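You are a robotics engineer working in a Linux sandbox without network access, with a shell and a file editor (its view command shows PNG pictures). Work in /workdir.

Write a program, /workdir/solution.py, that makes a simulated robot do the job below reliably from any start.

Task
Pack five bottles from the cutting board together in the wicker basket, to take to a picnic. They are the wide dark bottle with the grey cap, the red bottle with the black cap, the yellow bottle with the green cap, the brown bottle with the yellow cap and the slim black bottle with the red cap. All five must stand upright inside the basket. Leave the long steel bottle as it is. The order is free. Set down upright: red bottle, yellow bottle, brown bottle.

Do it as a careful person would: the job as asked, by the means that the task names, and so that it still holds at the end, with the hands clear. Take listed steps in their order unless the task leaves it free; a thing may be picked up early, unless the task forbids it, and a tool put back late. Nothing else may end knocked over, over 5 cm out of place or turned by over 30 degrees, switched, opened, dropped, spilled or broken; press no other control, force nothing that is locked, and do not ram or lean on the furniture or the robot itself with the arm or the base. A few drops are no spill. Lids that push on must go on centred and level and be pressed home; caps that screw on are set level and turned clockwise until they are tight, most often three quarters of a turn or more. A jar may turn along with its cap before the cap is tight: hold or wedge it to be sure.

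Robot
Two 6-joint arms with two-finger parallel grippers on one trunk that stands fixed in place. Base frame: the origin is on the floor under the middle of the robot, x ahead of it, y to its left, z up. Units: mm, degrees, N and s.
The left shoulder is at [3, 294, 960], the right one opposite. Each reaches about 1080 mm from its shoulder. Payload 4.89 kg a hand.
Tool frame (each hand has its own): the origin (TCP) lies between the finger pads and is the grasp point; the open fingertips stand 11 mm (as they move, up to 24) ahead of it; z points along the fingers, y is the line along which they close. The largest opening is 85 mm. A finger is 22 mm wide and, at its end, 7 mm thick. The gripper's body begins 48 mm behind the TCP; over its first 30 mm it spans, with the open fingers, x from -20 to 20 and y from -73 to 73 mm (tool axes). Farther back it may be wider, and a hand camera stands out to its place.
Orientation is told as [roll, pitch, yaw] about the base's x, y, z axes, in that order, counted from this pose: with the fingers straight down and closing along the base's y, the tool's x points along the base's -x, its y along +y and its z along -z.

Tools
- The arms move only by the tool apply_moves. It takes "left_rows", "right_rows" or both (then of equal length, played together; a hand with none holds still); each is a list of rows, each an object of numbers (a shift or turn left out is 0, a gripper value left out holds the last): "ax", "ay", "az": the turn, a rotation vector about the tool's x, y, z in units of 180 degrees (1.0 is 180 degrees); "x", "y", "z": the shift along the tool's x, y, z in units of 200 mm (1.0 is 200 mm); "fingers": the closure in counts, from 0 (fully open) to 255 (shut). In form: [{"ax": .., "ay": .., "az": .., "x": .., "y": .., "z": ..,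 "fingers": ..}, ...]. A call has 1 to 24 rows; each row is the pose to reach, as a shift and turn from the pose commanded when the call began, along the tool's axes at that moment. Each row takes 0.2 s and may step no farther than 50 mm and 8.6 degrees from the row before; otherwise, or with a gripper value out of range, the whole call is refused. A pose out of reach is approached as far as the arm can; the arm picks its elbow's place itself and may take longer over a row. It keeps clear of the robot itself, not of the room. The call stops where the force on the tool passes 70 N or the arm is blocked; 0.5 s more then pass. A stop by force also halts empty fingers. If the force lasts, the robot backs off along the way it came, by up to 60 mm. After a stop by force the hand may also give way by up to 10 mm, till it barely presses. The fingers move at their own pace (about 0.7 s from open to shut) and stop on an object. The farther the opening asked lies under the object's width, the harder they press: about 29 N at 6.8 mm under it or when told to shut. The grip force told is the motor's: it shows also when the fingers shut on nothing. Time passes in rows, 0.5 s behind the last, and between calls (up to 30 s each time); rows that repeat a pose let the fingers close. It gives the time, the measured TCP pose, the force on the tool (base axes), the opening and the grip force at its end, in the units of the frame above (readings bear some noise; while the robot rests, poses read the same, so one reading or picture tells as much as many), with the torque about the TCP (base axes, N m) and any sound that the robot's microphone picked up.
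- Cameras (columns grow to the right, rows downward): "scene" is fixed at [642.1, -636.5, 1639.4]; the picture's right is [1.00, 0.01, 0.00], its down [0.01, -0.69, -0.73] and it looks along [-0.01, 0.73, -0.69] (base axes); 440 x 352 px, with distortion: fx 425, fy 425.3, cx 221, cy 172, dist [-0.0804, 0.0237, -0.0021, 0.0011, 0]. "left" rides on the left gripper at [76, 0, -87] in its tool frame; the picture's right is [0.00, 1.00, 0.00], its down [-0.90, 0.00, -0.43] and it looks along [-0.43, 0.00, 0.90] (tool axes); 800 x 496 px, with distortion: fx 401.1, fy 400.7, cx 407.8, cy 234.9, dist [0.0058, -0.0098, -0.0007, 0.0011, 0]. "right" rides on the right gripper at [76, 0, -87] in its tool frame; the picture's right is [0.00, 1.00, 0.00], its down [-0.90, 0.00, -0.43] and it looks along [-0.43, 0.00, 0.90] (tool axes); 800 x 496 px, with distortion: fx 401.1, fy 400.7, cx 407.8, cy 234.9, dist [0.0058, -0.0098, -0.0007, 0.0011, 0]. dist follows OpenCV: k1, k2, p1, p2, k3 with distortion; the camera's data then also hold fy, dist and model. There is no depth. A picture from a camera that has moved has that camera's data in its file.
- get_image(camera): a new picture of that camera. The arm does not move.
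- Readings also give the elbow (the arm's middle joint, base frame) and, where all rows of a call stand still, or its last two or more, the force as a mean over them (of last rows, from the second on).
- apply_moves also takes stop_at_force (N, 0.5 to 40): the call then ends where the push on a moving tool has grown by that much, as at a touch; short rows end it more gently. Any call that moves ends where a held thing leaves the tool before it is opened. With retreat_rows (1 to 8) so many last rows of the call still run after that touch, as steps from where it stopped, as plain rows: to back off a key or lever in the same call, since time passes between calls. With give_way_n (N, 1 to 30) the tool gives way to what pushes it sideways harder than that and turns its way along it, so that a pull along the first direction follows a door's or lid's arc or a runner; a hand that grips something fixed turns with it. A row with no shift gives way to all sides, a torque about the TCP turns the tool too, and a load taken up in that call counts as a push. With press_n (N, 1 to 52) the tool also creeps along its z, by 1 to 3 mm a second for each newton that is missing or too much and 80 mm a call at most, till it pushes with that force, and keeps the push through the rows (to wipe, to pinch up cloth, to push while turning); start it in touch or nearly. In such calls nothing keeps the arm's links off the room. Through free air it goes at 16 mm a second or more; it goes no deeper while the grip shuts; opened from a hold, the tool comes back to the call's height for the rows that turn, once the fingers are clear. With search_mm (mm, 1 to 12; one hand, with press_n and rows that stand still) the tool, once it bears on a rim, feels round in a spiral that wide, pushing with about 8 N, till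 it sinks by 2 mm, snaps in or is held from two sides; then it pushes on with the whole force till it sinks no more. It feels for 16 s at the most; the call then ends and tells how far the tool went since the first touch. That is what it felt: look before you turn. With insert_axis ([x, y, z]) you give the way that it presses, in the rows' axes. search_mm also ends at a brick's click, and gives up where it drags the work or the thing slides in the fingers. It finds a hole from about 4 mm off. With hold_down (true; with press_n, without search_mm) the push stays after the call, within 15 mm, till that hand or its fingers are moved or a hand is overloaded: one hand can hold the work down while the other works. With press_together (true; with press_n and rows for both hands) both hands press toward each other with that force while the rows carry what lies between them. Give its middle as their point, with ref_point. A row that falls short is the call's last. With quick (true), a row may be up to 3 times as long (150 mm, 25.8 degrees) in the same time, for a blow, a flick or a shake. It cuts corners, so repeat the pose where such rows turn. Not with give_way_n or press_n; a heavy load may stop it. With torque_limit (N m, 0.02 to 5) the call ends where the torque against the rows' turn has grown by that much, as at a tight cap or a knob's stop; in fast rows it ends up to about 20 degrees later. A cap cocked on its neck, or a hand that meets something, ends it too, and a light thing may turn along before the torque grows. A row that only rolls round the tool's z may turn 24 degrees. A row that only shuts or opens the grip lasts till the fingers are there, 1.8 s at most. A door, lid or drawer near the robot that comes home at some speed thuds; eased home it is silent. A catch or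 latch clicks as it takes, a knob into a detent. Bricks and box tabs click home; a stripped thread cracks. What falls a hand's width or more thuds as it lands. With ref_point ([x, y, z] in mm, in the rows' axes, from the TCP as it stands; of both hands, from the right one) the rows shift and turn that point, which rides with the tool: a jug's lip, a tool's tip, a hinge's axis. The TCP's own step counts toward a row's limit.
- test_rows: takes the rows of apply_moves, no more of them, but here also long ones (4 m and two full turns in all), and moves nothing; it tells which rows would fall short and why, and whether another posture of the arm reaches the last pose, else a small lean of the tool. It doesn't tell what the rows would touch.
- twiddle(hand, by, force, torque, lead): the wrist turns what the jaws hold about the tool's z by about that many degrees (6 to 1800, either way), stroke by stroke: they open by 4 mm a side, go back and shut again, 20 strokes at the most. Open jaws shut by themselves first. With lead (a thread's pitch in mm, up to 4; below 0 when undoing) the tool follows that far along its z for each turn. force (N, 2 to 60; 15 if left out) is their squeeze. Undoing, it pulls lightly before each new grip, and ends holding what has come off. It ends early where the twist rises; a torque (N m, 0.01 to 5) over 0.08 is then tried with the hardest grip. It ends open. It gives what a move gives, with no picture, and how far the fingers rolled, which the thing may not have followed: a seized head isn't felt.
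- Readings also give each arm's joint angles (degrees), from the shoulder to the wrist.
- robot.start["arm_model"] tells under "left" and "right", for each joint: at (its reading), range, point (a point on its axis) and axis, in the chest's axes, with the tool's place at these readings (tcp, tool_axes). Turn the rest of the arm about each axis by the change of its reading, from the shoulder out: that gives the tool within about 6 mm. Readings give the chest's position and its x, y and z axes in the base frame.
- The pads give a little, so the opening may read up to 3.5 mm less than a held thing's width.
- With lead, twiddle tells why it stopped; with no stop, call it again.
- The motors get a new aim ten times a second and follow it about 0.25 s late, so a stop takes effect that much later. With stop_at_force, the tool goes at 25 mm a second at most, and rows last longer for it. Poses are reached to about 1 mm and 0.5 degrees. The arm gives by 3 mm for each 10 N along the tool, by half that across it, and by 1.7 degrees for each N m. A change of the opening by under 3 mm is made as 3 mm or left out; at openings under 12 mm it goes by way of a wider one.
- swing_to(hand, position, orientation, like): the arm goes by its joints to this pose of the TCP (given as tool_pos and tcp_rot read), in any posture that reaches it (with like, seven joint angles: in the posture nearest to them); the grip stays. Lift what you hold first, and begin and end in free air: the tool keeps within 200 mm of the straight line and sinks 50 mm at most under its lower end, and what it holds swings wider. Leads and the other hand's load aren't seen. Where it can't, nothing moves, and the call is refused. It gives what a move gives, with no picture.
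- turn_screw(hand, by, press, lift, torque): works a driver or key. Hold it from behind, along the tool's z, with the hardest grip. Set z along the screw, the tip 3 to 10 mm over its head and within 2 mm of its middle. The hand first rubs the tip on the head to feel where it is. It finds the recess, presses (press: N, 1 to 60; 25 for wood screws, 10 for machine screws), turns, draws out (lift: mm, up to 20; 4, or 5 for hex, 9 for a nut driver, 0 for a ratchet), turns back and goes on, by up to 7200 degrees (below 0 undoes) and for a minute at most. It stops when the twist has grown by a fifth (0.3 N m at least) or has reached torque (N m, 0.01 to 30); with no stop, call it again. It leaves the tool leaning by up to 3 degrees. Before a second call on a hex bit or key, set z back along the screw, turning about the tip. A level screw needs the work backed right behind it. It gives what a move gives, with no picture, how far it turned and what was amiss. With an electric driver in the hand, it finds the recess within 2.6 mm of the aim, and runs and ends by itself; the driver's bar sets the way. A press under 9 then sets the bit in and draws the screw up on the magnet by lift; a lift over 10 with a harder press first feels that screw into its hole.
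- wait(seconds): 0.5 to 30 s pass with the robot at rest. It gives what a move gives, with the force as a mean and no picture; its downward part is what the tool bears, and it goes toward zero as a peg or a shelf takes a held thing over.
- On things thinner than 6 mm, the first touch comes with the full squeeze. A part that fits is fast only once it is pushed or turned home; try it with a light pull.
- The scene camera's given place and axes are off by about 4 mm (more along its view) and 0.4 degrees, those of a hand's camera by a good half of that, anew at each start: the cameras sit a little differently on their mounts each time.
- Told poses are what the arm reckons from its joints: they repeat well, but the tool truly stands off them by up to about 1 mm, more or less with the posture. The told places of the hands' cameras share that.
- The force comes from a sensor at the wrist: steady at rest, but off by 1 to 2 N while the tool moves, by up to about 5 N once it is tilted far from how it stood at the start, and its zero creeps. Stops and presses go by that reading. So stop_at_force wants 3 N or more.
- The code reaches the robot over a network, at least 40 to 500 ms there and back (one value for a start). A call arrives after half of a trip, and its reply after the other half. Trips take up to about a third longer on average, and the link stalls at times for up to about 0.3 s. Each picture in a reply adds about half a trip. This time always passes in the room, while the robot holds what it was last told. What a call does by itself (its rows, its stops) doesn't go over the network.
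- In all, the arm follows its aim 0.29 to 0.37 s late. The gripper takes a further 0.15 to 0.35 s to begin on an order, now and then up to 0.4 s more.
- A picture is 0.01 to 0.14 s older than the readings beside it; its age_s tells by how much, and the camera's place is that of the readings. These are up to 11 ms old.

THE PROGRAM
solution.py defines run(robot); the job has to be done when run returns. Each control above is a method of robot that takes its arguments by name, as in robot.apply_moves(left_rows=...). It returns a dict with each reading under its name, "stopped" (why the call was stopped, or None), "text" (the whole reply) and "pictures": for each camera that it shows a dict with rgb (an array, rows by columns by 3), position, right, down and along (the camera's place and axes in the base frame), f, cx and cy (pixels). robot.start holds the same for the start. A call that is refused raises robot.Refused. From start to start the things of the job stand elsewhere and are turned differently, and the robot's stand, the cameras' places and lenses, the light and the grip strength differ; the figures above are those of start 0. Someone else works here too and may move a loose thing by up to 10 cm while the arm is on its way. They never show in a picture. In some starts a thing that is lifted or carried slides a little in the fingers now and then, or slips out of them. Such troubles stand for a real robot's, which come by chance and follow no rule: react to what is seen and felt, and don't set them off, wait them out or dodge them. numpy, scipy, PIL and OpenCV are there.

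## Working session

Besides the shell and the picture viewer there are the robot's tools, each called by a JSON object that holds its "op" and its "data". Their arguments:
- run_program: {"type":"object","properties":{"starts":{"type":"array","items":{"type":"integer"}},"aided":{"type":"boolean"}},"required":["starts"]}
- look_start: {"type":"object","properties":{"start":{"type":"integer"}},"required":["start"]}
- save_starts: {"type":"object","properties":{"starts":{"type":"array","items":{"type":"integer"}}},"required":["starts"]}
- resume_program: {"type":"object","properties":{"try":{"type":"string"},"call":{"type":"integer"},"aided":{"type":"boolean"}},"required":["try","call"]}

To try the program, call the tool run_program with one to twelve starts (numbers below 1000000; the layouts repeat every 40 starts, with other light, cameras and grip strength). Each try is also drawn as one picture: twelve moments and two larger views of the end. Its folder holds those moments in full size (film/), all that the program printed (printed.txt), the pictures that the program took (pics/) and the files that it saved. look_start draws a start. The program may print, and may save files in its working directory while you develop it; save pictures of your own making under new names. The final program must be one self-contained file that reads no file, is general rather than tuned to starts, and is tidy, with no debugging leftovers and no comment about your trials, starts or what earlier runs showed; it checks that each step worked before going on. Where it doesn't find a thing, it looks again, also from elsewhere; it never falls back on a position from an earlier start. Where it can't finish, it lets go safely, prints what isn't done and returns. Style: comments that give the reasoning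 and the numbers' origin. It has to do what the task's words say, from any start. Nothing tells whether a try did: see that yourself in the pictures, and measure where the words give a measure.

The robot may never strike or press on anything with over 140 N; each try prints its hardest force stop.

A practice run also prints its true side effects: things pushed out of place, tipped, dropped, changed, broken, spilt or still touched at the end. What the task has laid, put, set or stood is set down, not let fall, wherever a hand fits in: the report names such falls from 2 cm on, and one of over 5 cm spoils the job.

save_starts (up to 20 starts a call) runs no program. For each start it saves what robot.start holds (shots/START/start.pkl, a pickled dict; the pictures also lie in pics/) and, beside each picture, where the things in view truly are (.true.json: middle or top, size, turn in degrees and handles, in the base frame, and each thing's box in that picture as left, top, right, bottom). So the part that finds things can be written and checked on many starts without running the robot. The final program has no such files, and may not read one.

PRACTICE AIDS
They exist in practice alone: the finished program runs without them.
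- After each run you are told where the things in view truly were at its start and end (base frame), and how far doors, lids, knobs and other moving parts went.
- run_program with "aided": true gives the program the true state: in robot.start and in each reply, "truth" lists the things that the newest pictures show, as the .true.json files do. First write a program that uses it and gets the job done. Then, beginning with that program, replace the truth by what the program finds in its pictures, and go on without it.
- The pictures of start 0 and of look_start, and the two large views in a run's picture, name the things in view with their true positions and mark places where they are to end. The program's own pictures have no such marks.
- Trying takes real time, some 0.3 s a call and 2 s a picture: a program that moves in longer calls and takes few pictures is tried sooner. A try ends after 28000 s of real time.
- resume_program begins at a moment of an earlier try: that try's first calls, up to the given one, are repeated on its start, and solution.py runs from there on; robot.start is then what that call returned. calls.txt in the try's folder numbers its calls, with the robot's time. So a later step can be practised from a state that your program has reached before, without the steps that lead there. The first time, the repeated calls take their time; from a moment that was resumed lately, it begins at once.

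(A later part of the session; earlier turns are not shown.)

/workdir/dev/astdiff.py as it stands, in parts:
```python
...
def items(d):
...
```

{"op": "run_program", "data": {"starts": [30,31,32,33,34,35,36,37,38,39], "aided": false}}

```text
start 30: the program ran to its end; ended at 362 s after 148 calls; force stops 0; side effects: none; picture: runs/028_start30/film.png
truly, at the start (base frame, mm): greens bottle middle [878.0, -108.0, 1005.0], turned 137.0 degrees; woven basket top [730.0, -140.0, 939.0], turned -90.0 degrees; hot sauce bottle middle [733.0, 32.0, 1009.0], turned -4.0 degrees; lemon juice bottle middle [695.0, 95.0, 1004.0], turned -90.0 degrees; sesame oil bottle middle [912.0, 108.0, 1009.0], turned -53.0 degrees; soy sauce bottle middle [800.0, 0.0, 1024.0], turned -90.0 degrees; woven basket middle [730.0, -140.0, 984.0], turned -90.0 degrees; freezer door middle [525.0, 494.0, 1319.0], turned to 0.0 degrees (shut 0.0, open 115.0); greens bottle cap middle [878.0, -108.0, 1072.0], turned 137.0 degrees; sweetener box middle [664.0, -645.0, 992.0], turned -98.0 degrees
truly, at the end (base frame, mm): greens bottle middle [754.0, -106.0, 1011.0], turned 137.0 degrees; hot sauce bottle middle [692.0, -76.0, 1014.0], turned -5.0 degrees; lemon juice bottle middle [705.0, -196.0, 1009.0], turned -60.0 degrees; sesame oil bottle middle [696.0, -141.0, 1014.0], turned -72.0 degrees; soy sauce bottle middle [761.0, -179.0, 1029.0], turned -66.0 degrees; greens bottle cap middle [754.0, -106.0, 1078.0], turned 137.0 degrees; freezer door middle [525.0, 494.0, 1319.0], turned to 0.0 degrees (shut 0.0, open 115.0); woven basket middle [730.0, -140.0, 984.0], turned -90.0 degrees
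truly, parts that move: freezer door turns from 0 (shut) to 115 (open) degrees: 0 at the start, 0 to 0 on the way, 0 at the end; faucet lever turns from 0 (shut) to 32 (open) degrees: -0 at the start, -0 to -0 on the way, -0 at the end; faucet spout turns from 0 (shut) to 95 (open) degrees: 0 at the start, 0 to 0 on the way, 0 at the end; disposal switch turns from 0 (shut) to 44 (open) degrees: -0 at the start, -0 to -0 on the way, -0 at the end
All five bottles stand in the basket.

start 31: the program ran to its end; ended at 307 s after 136 calls; force stops 0; side effects: none; picture: runs/028_start31/film.png
truly, at the start (base frame, mm): greens bottle middle [839.0, -136.0, 1005.0], turned -20.0 degrees; woven basket top [680.0, -90.0, 939.0], turned -90.0 degrees; hot sauce bottle middle [653.0, 79.0, 1009.0], turned -70.0 degrees; lemon juice bottle middle [661.0, 155.0, 1004.0], turned -180.0 degrees; sesame oil bottle middle [856.0, 120.0, 1009.0], turned 27.0 degrees; soy sauce bottle middle [765.0, 103.0, 1024.0], turned 15.0 degrees; woven basket middle [680.0, -90.0, 984.0], turned -90.0 degrees; greens bottle cap middle [839.0, -136.0, 1072.0], turned -20.0 degrees; sweetener box middle [614.0, -595.0, 992.0], turned -98.0 degrees; freezer door middle [475.0, 544.0, 1319.0], turned to 0.0 degrees (shut 0.0, open 115.0)
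truly, at the end (base frame, mm): greens bottle middle [701.0, -56.0, 1011.0], turned -19.0 degrees; hot sauce bottle middle [640.0, -27.0, 1014.0], turned 0.0 degrees; lemon juice bottle middle [653.0, -145.0, 1009.0], turned -140.0 degrees; sesame oil bottle middle [645.0, -91.0, 1014.0], turned -12.0 degrees; soy sauce bottle middle [710.0, -126.0, 1029.0], turned 35.0 degrees; greens bottle cap middle [701.0, -56.0, 1078.0], turned -19.0 degrees; freezer door middle [475.0, 544.0, 1319.0], turned to 0.0 degrees (shut 0.0, open 115.0); woven basket middle [680.0, -90.0, 984.0], turned -90.0 degrees
truly, parts that move: freezer door turns from 0 (shut) to 115 (open) degrees: 0 at the start, 0 to 0 on the way, 0 at the end; disposal switch turns from 0 (shut) to 44 (open) degrees: -0 at the start, -0 to -0 on the way, -0 at the end; faucet lever turns from 0 (shut) to 32 (open) degrees: -0 at the start, -0 to -0 on the way, -0 at the end; faucet spout turns from 0 (shut) to 95 (open) degrees: 0 at the start, 0 to 0 on the way, 0 at the end
All five bottles stand in the basket.

start 32: the program ran to its end; ended at 291 s after 135 calls; force stops 0; side effects: none; picture: runs/028_start32/film.png
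truly, at the start (base frame, mm): greens bottle middle [849.0, 3.0, 1005.0], turned -35.0 degrees; woven basket top [680.0, -40.0, 939.0], turned -90.0 degrees; hot sauce bottle middle [659.0, 106.0, 1009.0], turned 116.0 degrees; lemon juice bottle middle [645.0, 195.0, 1004.0], turned -90.0 degrees; sesame oil bottle middle [860.0, 194.0, 1009.0], turned 43.0 degrees; soy sauce bottle middle [722.0, 195.0, 1024.0], turned -152.0 degrees; woven basket middle [680.0, -40.0, 984.0], turned -90.0 degrees; freezer door middle [475.0, 594.0, 1319.0], turned to 0.0 degrees (shut 0.0, open 115.0)
truly, at the end (base frame, mm): greens bottle middle [702.0, -5.0, 1011.0], turned -35.0 degrees; hot sauce bottle middle [642.0, 24.0, 1014.0], turned -174.0 degrees; lemon juice bottle middle [649.0, -96.0, 1009.0], turned -50.0 degrees; sesame oil bottle middle [644.0, -40.0, 1014.0], turned 23.0 degrees; soy sauce bottle middle [708.0, -79.0, 1029.0], turned -133.0 degrees; greens bottle cap middle [702.0, -5.0, 1078.0], turned -35.0 degrees; woven basket middle [680.0, -40.0, 984.0], turned -90.0 degrees; freezer door middle [475.0, 594.0, 1319.0], turned to 0.0 degrees (shut 0.0, open 115.0)
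truly, parts that move: freezer door turns from 0 (shut) to 115 (open) degrees: 0 at the start, 0 to 0 on the way, 0 at the end; faucet lever turns from 0 (shut) to 32 (open) degrees: -0 at the start, -0 to -0 on the way, -0 at the end; faucet spout turns from 0 (shut) to 95 (open) degrees: 0 at the start, 0 to 0 on the way, 0 at the end
All five bottles stand in the basket.

start 33: the program ran to its end; ended at 300 s after 128 calls; force stops 0; side effects: none; picture: runs/028_start33/film.png
truly, at the start (base frame, mm): greens bottle middle [855.0, 50.0, 1005.0], turned -110.0 degrees; hot sauce bottle middle [663.0, 138.0, 1009.0], turned 152.0 degrees; lemon juice bottle middle [839.0, 182.0, 1004.0], turned -103.0 degrees; sesame oil bottle middle [637.0, 224.0, 1009.0], turned -101.0 degrees; soy sauce bottle middle [752.0, 126.0, 1024.0], turned 123.0 degrees; freezer door middle [475.0, 594.0, 1319.0], turned to 0.0 degrees (shut 0.0, open 115.0); woven basket middle [680.0, -40.0, 984.0], turned -90.0 degrees
truly, at the end (base frame, mm): greens bottle middle [655.0, -62.0, 1011.0], turned -120.0 degrees; hot sauce bottle middle [712.0, -43.0, 1014.0], turned 143.0 degrees; lemon juice bottle middle [714.0, -101.0, 1009.0], turned -43.0 degrees; sesame oil bottle middle [650.0, 12.0, 1014.0], turned -91.0 degrees; soy sauce bottle middle [708.0, 12.0, 1029.0], turned 123.0 degrees; greens bottle cap middle [655.0, -62.0, 1078.0], turned -120.0 degrees; woven basket middle [680.0, -40.0, 984.0], turned -90.0 degrees; freezer door middle [475.0, 594.0, 1319.0], turned to 0.0 degrees (shut 0.0, open 115.0)
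truly, parts that move: freezer door turns from 0 (shut) to 115 (open) degrees: 0 at the start, 0 to 0 on the way, 0 at the end; faucet spout turns from 0 (shut) to 95 (open) degrees: 0 at the start, 0 to 0 on the way, 0 at the end; faucet lever turns from 0 (shut) to 32 (open) degrees: -0 at the start, -0 to -0 on the way, -0 at the end; disposal switch turns from 0 (shut) to 44 (open) degrees: -0 at the start, -0 to -0 on the way, -0 at the end
All five bottles stand in the basket.

start 34: the program ran to its end; ended at 326 s after 135 calls; force stops 0; side effects: none; picture: runs/028_start34/film.png
truly, at the start (base frame, mm): greens bottle middle [871.0, -55.0, 1005.0], turned -73.0 degrees; woven basket top [730.0, -40.0, 939.0], turned -90.0 degrees; hot sauce bottle middle [906.0, 87.0, 1009.0], turned -88.0 degrees; lemon juice bottle middle [717.0, 198.0, 1004.0], turned -164.0 degrees; sesame oil bottle middle [801.0, 203.0, 1009.0], turned -84.0 degrees; soy sauce bottle middle [774.0, 119.0, 1024.0], turned -93.0 degrees; woven basket middle [730.0, -40.0, 984.0], turned -90.0 degrees; greens bottle cap middle [872.0, -55.0, 1072.0], turned -73.0 degrees; freezer door middle [525.0, 594.0, 1319.0], turned to 0.0 degrees (shut 0.0, open 115.0); sweetener box middle [664.0, -545.0, 992.0], turned -98.0 degrees
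truly, at the end (base frame, mm): greens bottle middle [753.0, -64.0, 1011.0], turned -33.0 degrees; hot sauce bottle middle [694.0, -33.0, 1014.0], turned -97.0 degrees; lemon juice bottle middle [704.0, 22.0, 1009.0], turned -133.0 degrees; sesame oil bottle middle [694.0, -97.0, 1014.0], turned -84.0 degrees; soy sauce bottle middle [761.0, 11.0, 1029.0], turned -104.0 degrees; greens bottle cap middle [753.0, -64.0, 1078.0], turned -33.0 degrees; woven basket middle [730.0, -40.0, 984.0], turned -90.0 degrees; freezer door middle [525.0, 594.0, 1319.0], turned to 0.0 degrees (shut 0.0, open 115.0)
truly, parts that move: freezer door turns from 0 (shut) to 115 (open) degrees: 0 at the start, 0 to 0 on the way, 0 at the end; faucet spout turns from 0 (shut) to 95 (open) degrees: 0 at the start, 0 to 0 on the way, 0 at the end; faucet lever turns from 0 (shut) to 32 (open) degrees: -0 at the start, -0 to -0 on the way, -0 at the end; disposal switch turns from 0 (shut) to 44 (open) degrees: -0 at the start, -0 to -0 on the way, -0 at the end
All five bottles stand in the basket.

start 35: the program ran to its end; ended at 311 s after 129 calls; force stops 0; side effects: none; picture: runs/028_start35/film.png
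truly, at the start (base frame, mm): greens bottle middle [864.0, -211.0, 1005.0], turned -20.0 degrees; woven basket top [730.0, -140.0, 939.0], turned -90.0 degrees; hot sauce bottle middle [799.0, 51.0, 1009.0], turned 93.0 degrees; lemon juice bottle middle [704.0, 113.0, 1004.0], turned 157.0 degrees; sesame oil bottle middle [906.0, 77.0, 1009.0], turned 8.0 degrees; soy sauce bottle middle [856.0, -22.0, 1024.0], turned 110.0 degrees; woven basket middle [730.0, -140.0, 984.0], turned -90.0 degrees; freezer door middle [525.0, 494.0, 1319.0], turned to 0.0 degrees (shut 0.0, open 115.0); greens bottle cap middle [864.0, -211.0, 1072.0], turned -20.0 degrees
truly, at the end (base frame, mm): greens bottle middle [752.0, -164.0, 1011.0], turned -41.0 degrees; hot sauce bottle middle [692.0, -137.0, 1014.0], turned 133.0 degrees; lemon juice bottle middle [698.0, -82.0, 1009.0], turned 137.0 degrees; sesame oil bottle middle [694.0, -200.0, 1014.0], turned 7.0 degrees; soy sauce bottle middle [757.0, -89.0, 1029.0], turned 80.0 degrees; greens bottle cap middle [753.0, -164.0, 1078.0], turned -41.0 degrees; freezer door middle [525.0, 494.0, 1319.0], turned to 0.0 degrees (shut 0.0, open 115.0); woven basket middle [730.0, -140.0, 984.0], turned -90.0 degrees
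truly, parts that move: freezer door turns from 0 (shut) to 115 (open) degrees: 0 at the start, 0 to 0 on the way, 0 at the end; faucet spout turns from 0 (shut) to 95 (open) degrees: 0 at the start, 0 to 0 on the way, 0 at the end; faucet lever turns from 0 (shut) to 32 (open) degrees: -0 at the start, -0 to -0 on the way, -0 at the end
All five bottles stand in the basket.

start 36: the program ran to its end; ended at 296 s after 130 calls; force stops 0; side effects: none; picture: runs/028_start36/film.png
truly, at the start (base frame, mm): greens bottle middle [827.0, -133.0, 1005.0], turned 141.0 degrees; woven basket top [680.0, -140.0, 939.0], turned -90.0 degrees; hot sauce bottle middle [776.0, 107.0, 1009.0], turned -150.0 degrees; lemon juice bottle middle [669.0, 13.0, 1004.0], turned 3.0 degrees; sesame oil bottle middle [930.0, 84.0, 1008.0], turned -91.0 degrees; soy sauce bottle middle [818.0, -10.0, 1024.0], turned -147.0 degrees; woven basket middle [680.0, -140.0, 984.0], turned -90.0 degrees; freezer door middle [475.0, 494.0, 1319.0], turned to 0.0 degrees (shut 0.0, open 115.0); greens bottle cap middle [828.0, -133.0, 1072.0], turned 141.0 degrees
truly, at the end (base frame, mm): greens bottle middle [659.0, -162.0, 1011.0], turned 141.0 degrees; hot sauce bottle middle [718.0, -133.0, 1014.0], turned -151.0 degrees; lemon juice bottle middle [710.0, -80.0, 1009.0], turned 43.0 degrees; sesame oil bottle middle [714.0, -199.0, 1014.0], turned -32.0 degrees; soy sauce bottle middle [651.0, -90.0, 1029.0], turned -137.0 degrees; greens bottle cap middle [659.0, -162.0, 1078.0], turned 141.0 degrees; freezer door middle [475.0, 494.0, 1319.0], turned to 0.0 degrees (shut 0.0, open 115.0); woven basket middle [680.0, -140.0, 984.0], turned -90.0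 degrees
truly, parts that move: freezer door turns from 0 (shut) to 115 (open) degrees: 0 at the start, 0 to 0 on the way, 0 at the end; faucet spout turns from 0 (shut) to 95 (open) degrees: 0 at the start, 0 to 0 on the way, 0 at the end; faucet lever turns from 0 (shut) to 32 (open) degrees: -0 at the start, -0 to -0 on the way, -0 at the end
All five bottles stand in the basket.

start 37: the program ran to its end; ended at 333 s after 133 calls; force stops 0; side effects: none; picture: runs/028_start37/film.png
truly, at the start (base frame, mm): greens bottle middle [894.0, -105.0, 1005.0], turned 107.0 degrees; woven basket top [730.0, -90.0, 939.0], turned -90.0 degrees; hot sauce bottle middle [813.0, 136.0, 1009.0], turned -85.0 degrees; lemon juice bottle middle [692.0, 158.0, 1004.0], turned 165.0 degrees; sesame oil bottle middle [879.0, 57.0, 1009.0], turned 105.0 degrees; soy sauce bottle middle [801.0, 65.0, 1024.0], turned -78.0 degrees; ice pack block middle [574.0, 484.0, 1214.0], turned -85.0 degrees; freezer door middle [525.0, 544.0, 1319.0], turned to 0.0 degrees (shut 0.0, open 115.0); woven basket middle [730.0, -90.0, 984.0], turned -90.0 degrees
truly, at the end (base frame, mm): greens bottle middle [753.0, -118.0, 1011.0], turned 87.0 degrees; woven basket top [730.0, -90.0, 939.0], turned -90.0 degrees; hot sauce bottle middle [694.0, -87.0, 1014.0], turned -45.0 degrees; lemon juice bottle middle [698.0, -32.0, 1009.0], turned 156.0 degrees; sesame oil bottle middle [694.0, -150.0, 1014.0], turned 104.0 degrees; soy sauce bottle middle [761.0, -33.0, 1029.0], turned -88.0 degrees; greens bottle cap middle [753.0, -118.0, 1078.0], turned 87.0 degrees; freezer door middle [525.0, 544.0, 1319.0], turned to 0.0 degrees (shut 0.0, open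 115.0); woven basket middle [730.0, -90.0, 984.0], turned -90.0 degrees
truly, parts that move: freezer door turns from 0 (shut) to 115 (open) degrees: 0 at the start, 0 to 0 on the way, 0 at the end; faucet spout turns from 0 (shut) to 95 (open) degrees: 0 at the start, 0 to 0 on the way, 0 at the end; faucet lever turns from 0 (shut) to 32 (open) degrees: -0 at the start, -0 to -0 on the way, -0 at the end; disposal switch turns from 0 (shut) to 44 (open) degrees: -0 at the start, -0 to -0 on the way, -0 at the end
All five bottles stand in the basket.

start 38: the program ran to its end; ended at 296 s after 131 calls; force stops 0; side effects: none; picture: runs/028_start38/film.png
truly, at the start (base frame, mm): greens bottle middle [805.0, -110.0, 1005.0], turned -130.0 degrees; woven basket top [680.0, -90.0, 939.0], turned -90.0 degrees; hot sauce bottle middle [645.0, 60.0, 1009.0], turned -90.0 degrees; lemon juice bottle middle [669.0, 130.0, 1004.0], turned 8.0 degrees; sesame oil bottle middle [822.0, 24.0, 1009.0], turned 19.0 degrees; soy sauce bottle middle [847.0, 130.0, 1024.0], turned 158.0 degrees; woven basket middle [680.0, -90.0, 984.0], turned -90.0 degrees; greens bottle cap middle [806.0, -110.0, 1072.0], turned -130.0 degrees; freezer door middle [475.0, 544.0, 1319.0], turned to 0.0 degrees (shut 0.0, open 115.0); sweetener box middle [614.0, -595.0, 992.0], turned -98.0 degrees
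truly, at the end (base frame, mm): greens bottle middle [702.0, -56.0, 1011.0], turned -130.0 degrees; hot sauce bottle middle [641.0, -27.0, 1014.0], turned -21.0 degrees; lemon juice bottle middle [646.0, -147.0, 1009.0], turned 38.0 degrees; sesame oil bottle middle [645.0, -92.0, 1014.0], turned 10.0 degrees; soy sauce bottle middle [705.0, -129.0, 1029.0], turned 178.0 degrees; greens bottle cap middle [702.0, -56.0, 1078.0], turned -130.0 degrees; freezer door middle [475.0, 544.0, 1319.0], turned to 0.0 degrees (shut 0.0, open 115.0); woven basket middle [680.0, -90.0, 984.0], turned -90.0 degrees
truly, parts that move: freezer door turns from 0 (shut) to 115 (open) degrees: 0 at the start, 0 to 0 on the way, 0 at the end; faucet spout turns from 0 (shut) to 95 (open) degrees: 0 at the start, 0 to 0 on the way, 0 at the end; faucet lever turns from 0 (shut) to 32 (open) degrees: -0 at the start, -0 to -0 on the way, -0 at the end
All five bottles stand in the basket.

start 39: the program ran to its end; ended at 428 s after 172 calls; force stops 0; side effects: none; picture: runs/028_start39/film.png
truly, at the start (base frame, mm): greens bottle middle [870.0, -80.0, 1005.0], turned 101.0 degrees; woven basket top [730.0, -90.0, 939.0], turned -90.0 degrees; hot sauce bottle middle [695.0, 60.0, 1009.0], turned -90.0 degrees; lemon juice bottle middle [690.0, 128.0, 1004.0], turned 172.0 degrees; sesame oil bottle middle [917.0, 119.0, 1009.0], turned -14.0 degrees; soy sauce bottle middle [790.0, 136.0, 1024.0], turned -127.0 degrees; freezer door middle [525.0, 544.0, 1319.0], turned to 0.0 degrees (shut 0.0, open 115.0); woven basket middle [730.0, -90.0, 984.0], turned -90.0 degrees; greens bottle cap middle [870.0, -80.0, 1072.0], turned 101.0 degrees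; sweetener box middle [664.0, -595.0, 992.0], turned -98.0 degrees
truly, at the end (base frame, mm): greens bottle middle [752.0, -58.0, 1011.0], turned 82.0 degrees; woven basket top [730.0, -90.0, 939.0], turned -90.0 degrees; hot sauce bottle middle [694.0, -28.0, 1014.0], turned -40.0 degrees; lemon juice bottle middle [701.0, -148.0, 1009.0], turned -160.0 degrees; sesame oil bottle middle [694.0, -91.0, 1014.0], turned -34.0 degrees; soy sauce bottle middle [759.0, -131.0, 1029.0], turned -106.0 degrees; greens bottle cap middle [752.0, -58.0, 1078.0], turned 82.0 degrees; freezer door middle [525.0, 544.0, 1319.0], turned to 0.0 degrees (shut 0.0, open 115.0); woven basket middle [730.0, -90.0, 984.0], turned -90.0 degrees
truly, parts that move: freezer door turns from 0 (shut) to 115 (open) degrees: 0 at the start, 0 to 0 on the way, 0 at the end; faucet lever turns from 0 (shut) to 32 (open) degrees: -0 at the start, -0 to -0 on the way, -0 at the end; faucet spout turns from 0 (shut) to 95 (open) degrees: 0 at the start, 0 to 0 on the way, 0 at the end
Looking again: the yellow bottle has slid to the fingertips.
Looking again: the slim black bottle slipped out of the fingers.
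All five bottles stand in the basket.
```

```bash
cd /workdir && ls runs/028_start39 runs/028_start39/film && cat runs/028_start39/printed.txt | cut -c1-400; cat > /tmp/chk.py <<'E'
import numpy as np, itertools
R=dict(greens=37,hot=22,lemon=25,sesame=24,soy=28); Z=dict(greens=1011,hot=1014,lemon=1009,sesame=1014,soy=1029)
ends={30:((730,-140),[(754,-106,1011),(692,-76,1014),(705,-196,1009),(696,-141,1014),(761,-179,1029)]),
31:((680,-90),[(701,-56,1011),(640,-27,1014),(653,-145,1009),(645,-91,1014),(710,-126,1029)]),
32:((680,-40),[(702,-5,1011),(642,24,1014),(649,-96,1009),(644,-40,1014),(708,-79,1029)]),
33:((680,-40),[(655,-62,1011),(712,-43,1014),(714,-101,1009),(650,12,1014),(708,12,1029)]),
34:((730,-40),[(753,-64,1011),(694,-33,1014),(704,22,1009),(694,-97,1014),(761,11,1029)]),
35:((730,-140),[(752,-164,1011),(692,-137,1014),(698,-82,1009),(694,-200,1014),(757,-89,1029)]),
36:((680,-140),[(659,-162,1011),(718,-133,1014),(710,-80,1009),(714,-199,1014),(651,-90,1029)]),
37:((730,-90),[(753,-118,1011),(694,-87,1014),(698,-32,1009),(694,-150,1014),(761,-33,1029)]),
38:((680,-90),[(702,-56,1011),(641,-27,1014),(646,-147,1009),(645,-92,1014),(705,-129,1029)]),
39:((730,-90),[(752,-58,1011),(694,-28,1014),(701,-148,1009),(694,-91,1014),(759,-131,1029)])}
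for s,(b,ps) in ends.items():
    P=dict(zip(R,map(np.array,ps)))
    wall=min(min(67.5-abs(p[0]-b[0]),92.3-abs(p[1]-b[1]))-R[k] for k,p in P.items())
    gap=min(np.linalg.norm(P[a][:2]-P[c][:2])-R[a]-R[c] for a,c in itertools.combinations(R,2))
    print(s,'least gap to wall %.1f, between %.1f'%(wall,gap),'standing heights ok:',all(P[k][2]==Z[k] for k in R))
E
python3 /tmp/chk.py
```

```text
runs/028_start39:
calls.txt
film
film.png
pics
printed.txt
solution.py

runs/028_start39/film:
00_0s.png
01_17s.png
02_53s.png
03_74s.png
04_100s.png
05_120s.png
06_159s.png
07_189s.png
08_245s.png
09_293s.png
10_369s.png
11_428s.png
Looking again: the yellow bottle has slid to the fingertips.
Looking again: the slim black bottle slipped out of the fingers.
All five bottles stand in the basket.
30 least gap to wall 6.3, between 5.5 standing heights ok: True
31 least gap to wall 5.5, between 5.0 standing heights ok: True
32 least gap to wall 6.3, between 6.7 standing heights ok: True
33 least gap to wall 5.5, between 1.1 standing heights ok: True
34 least gap to wall 5.3, between 5.1 standing heights ok: True
35 least gap to wall 7.5, between 6.4 standing heights ok: True
36 least gap to wall 7.3, between 5.3 standing heights ok: True
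37 least gap to wall 7.3, between 6.1 standing heights ok: True
38 least gap to wall 6.5, between 6.0 standing heights ok: True
39 least gap to wall 7.5, between 5.7 standing heights ok: True
```

View /workdir/runs/028_start39/film.png

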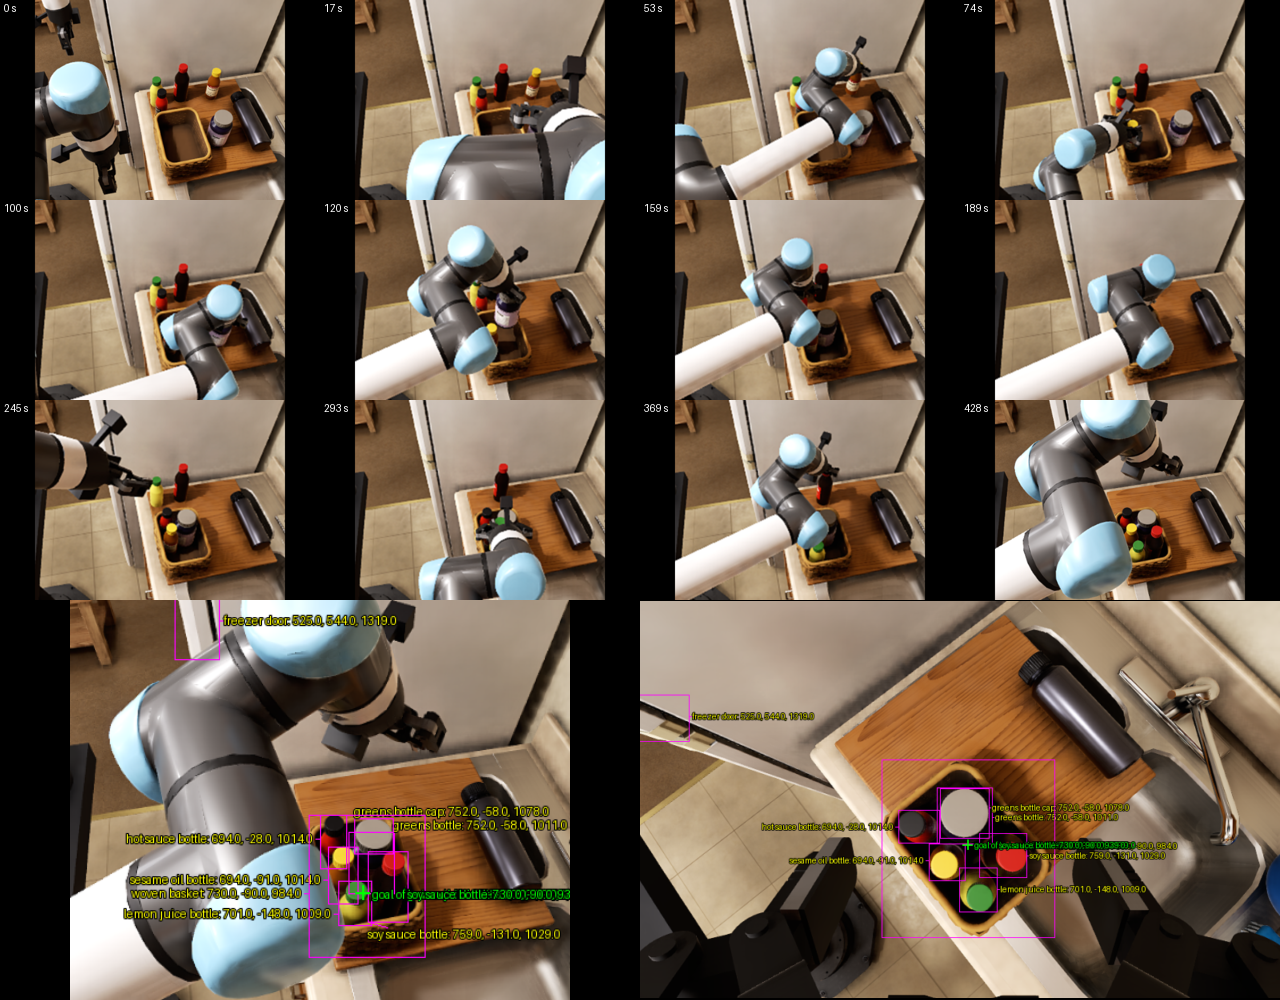

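View /workdir/runs/028_start33/film.png

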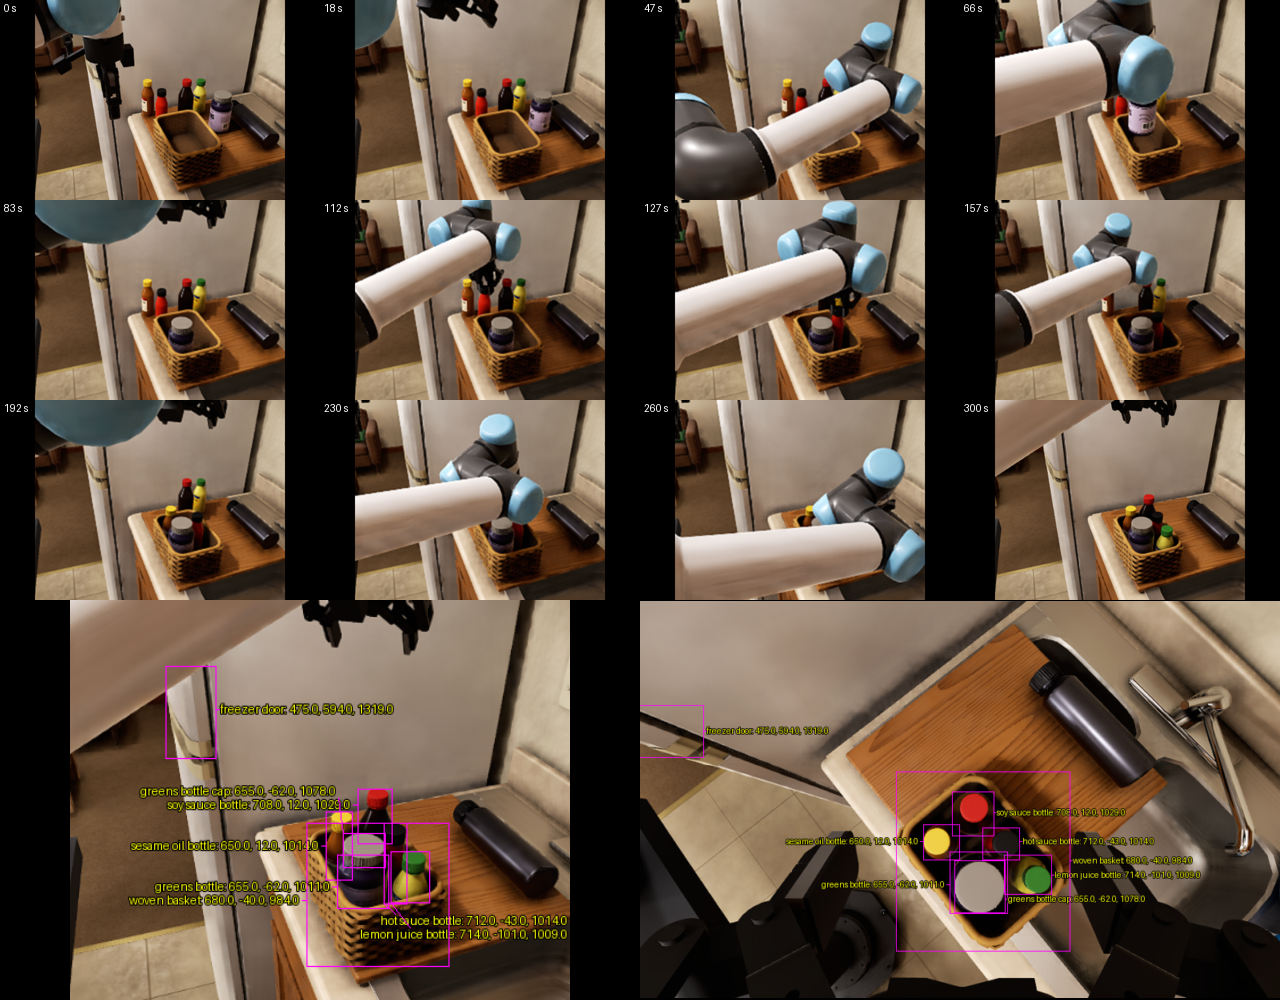

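```bash
cd /workdir && cp solution.py dev/solution_final_v6.py && rm -rf dev/src_v6 && cp -r src dev/src_v6 && ls runs | sed 's/.*_start//' | sort -n | uniq | tr '\n' ' '; echo; ls shots | sort -n | tr '\n' ' '
```

```text
0 1 2 3 4 5 6 7 8 9 10 11 12 13 14 15 16 17 18 19 20 21 22 23 24 25 26 27 28 29 30 31 32 33 34 35 36 37 38 39 40 41 42 43 44 45 46 47 48 49 50 51 52 53 54 55 56 57 58 59 66 80 81 90 91 92 93 94 95 96 97 98 106 121 160 161 162 163 164 165 166 167 168 169 176 179 210 211 212 213 214 217 218 226 306 
0 1 2 3 4 5 6 7 8 9 10 11 12 13 14 15 16 17 18 19 20 21 22 23 24 25 26 27 28 29 41 43 47 48 49 50 52 55 57 62 64 65 66 67 68 106 146 186 226 266 306 346 386 
```

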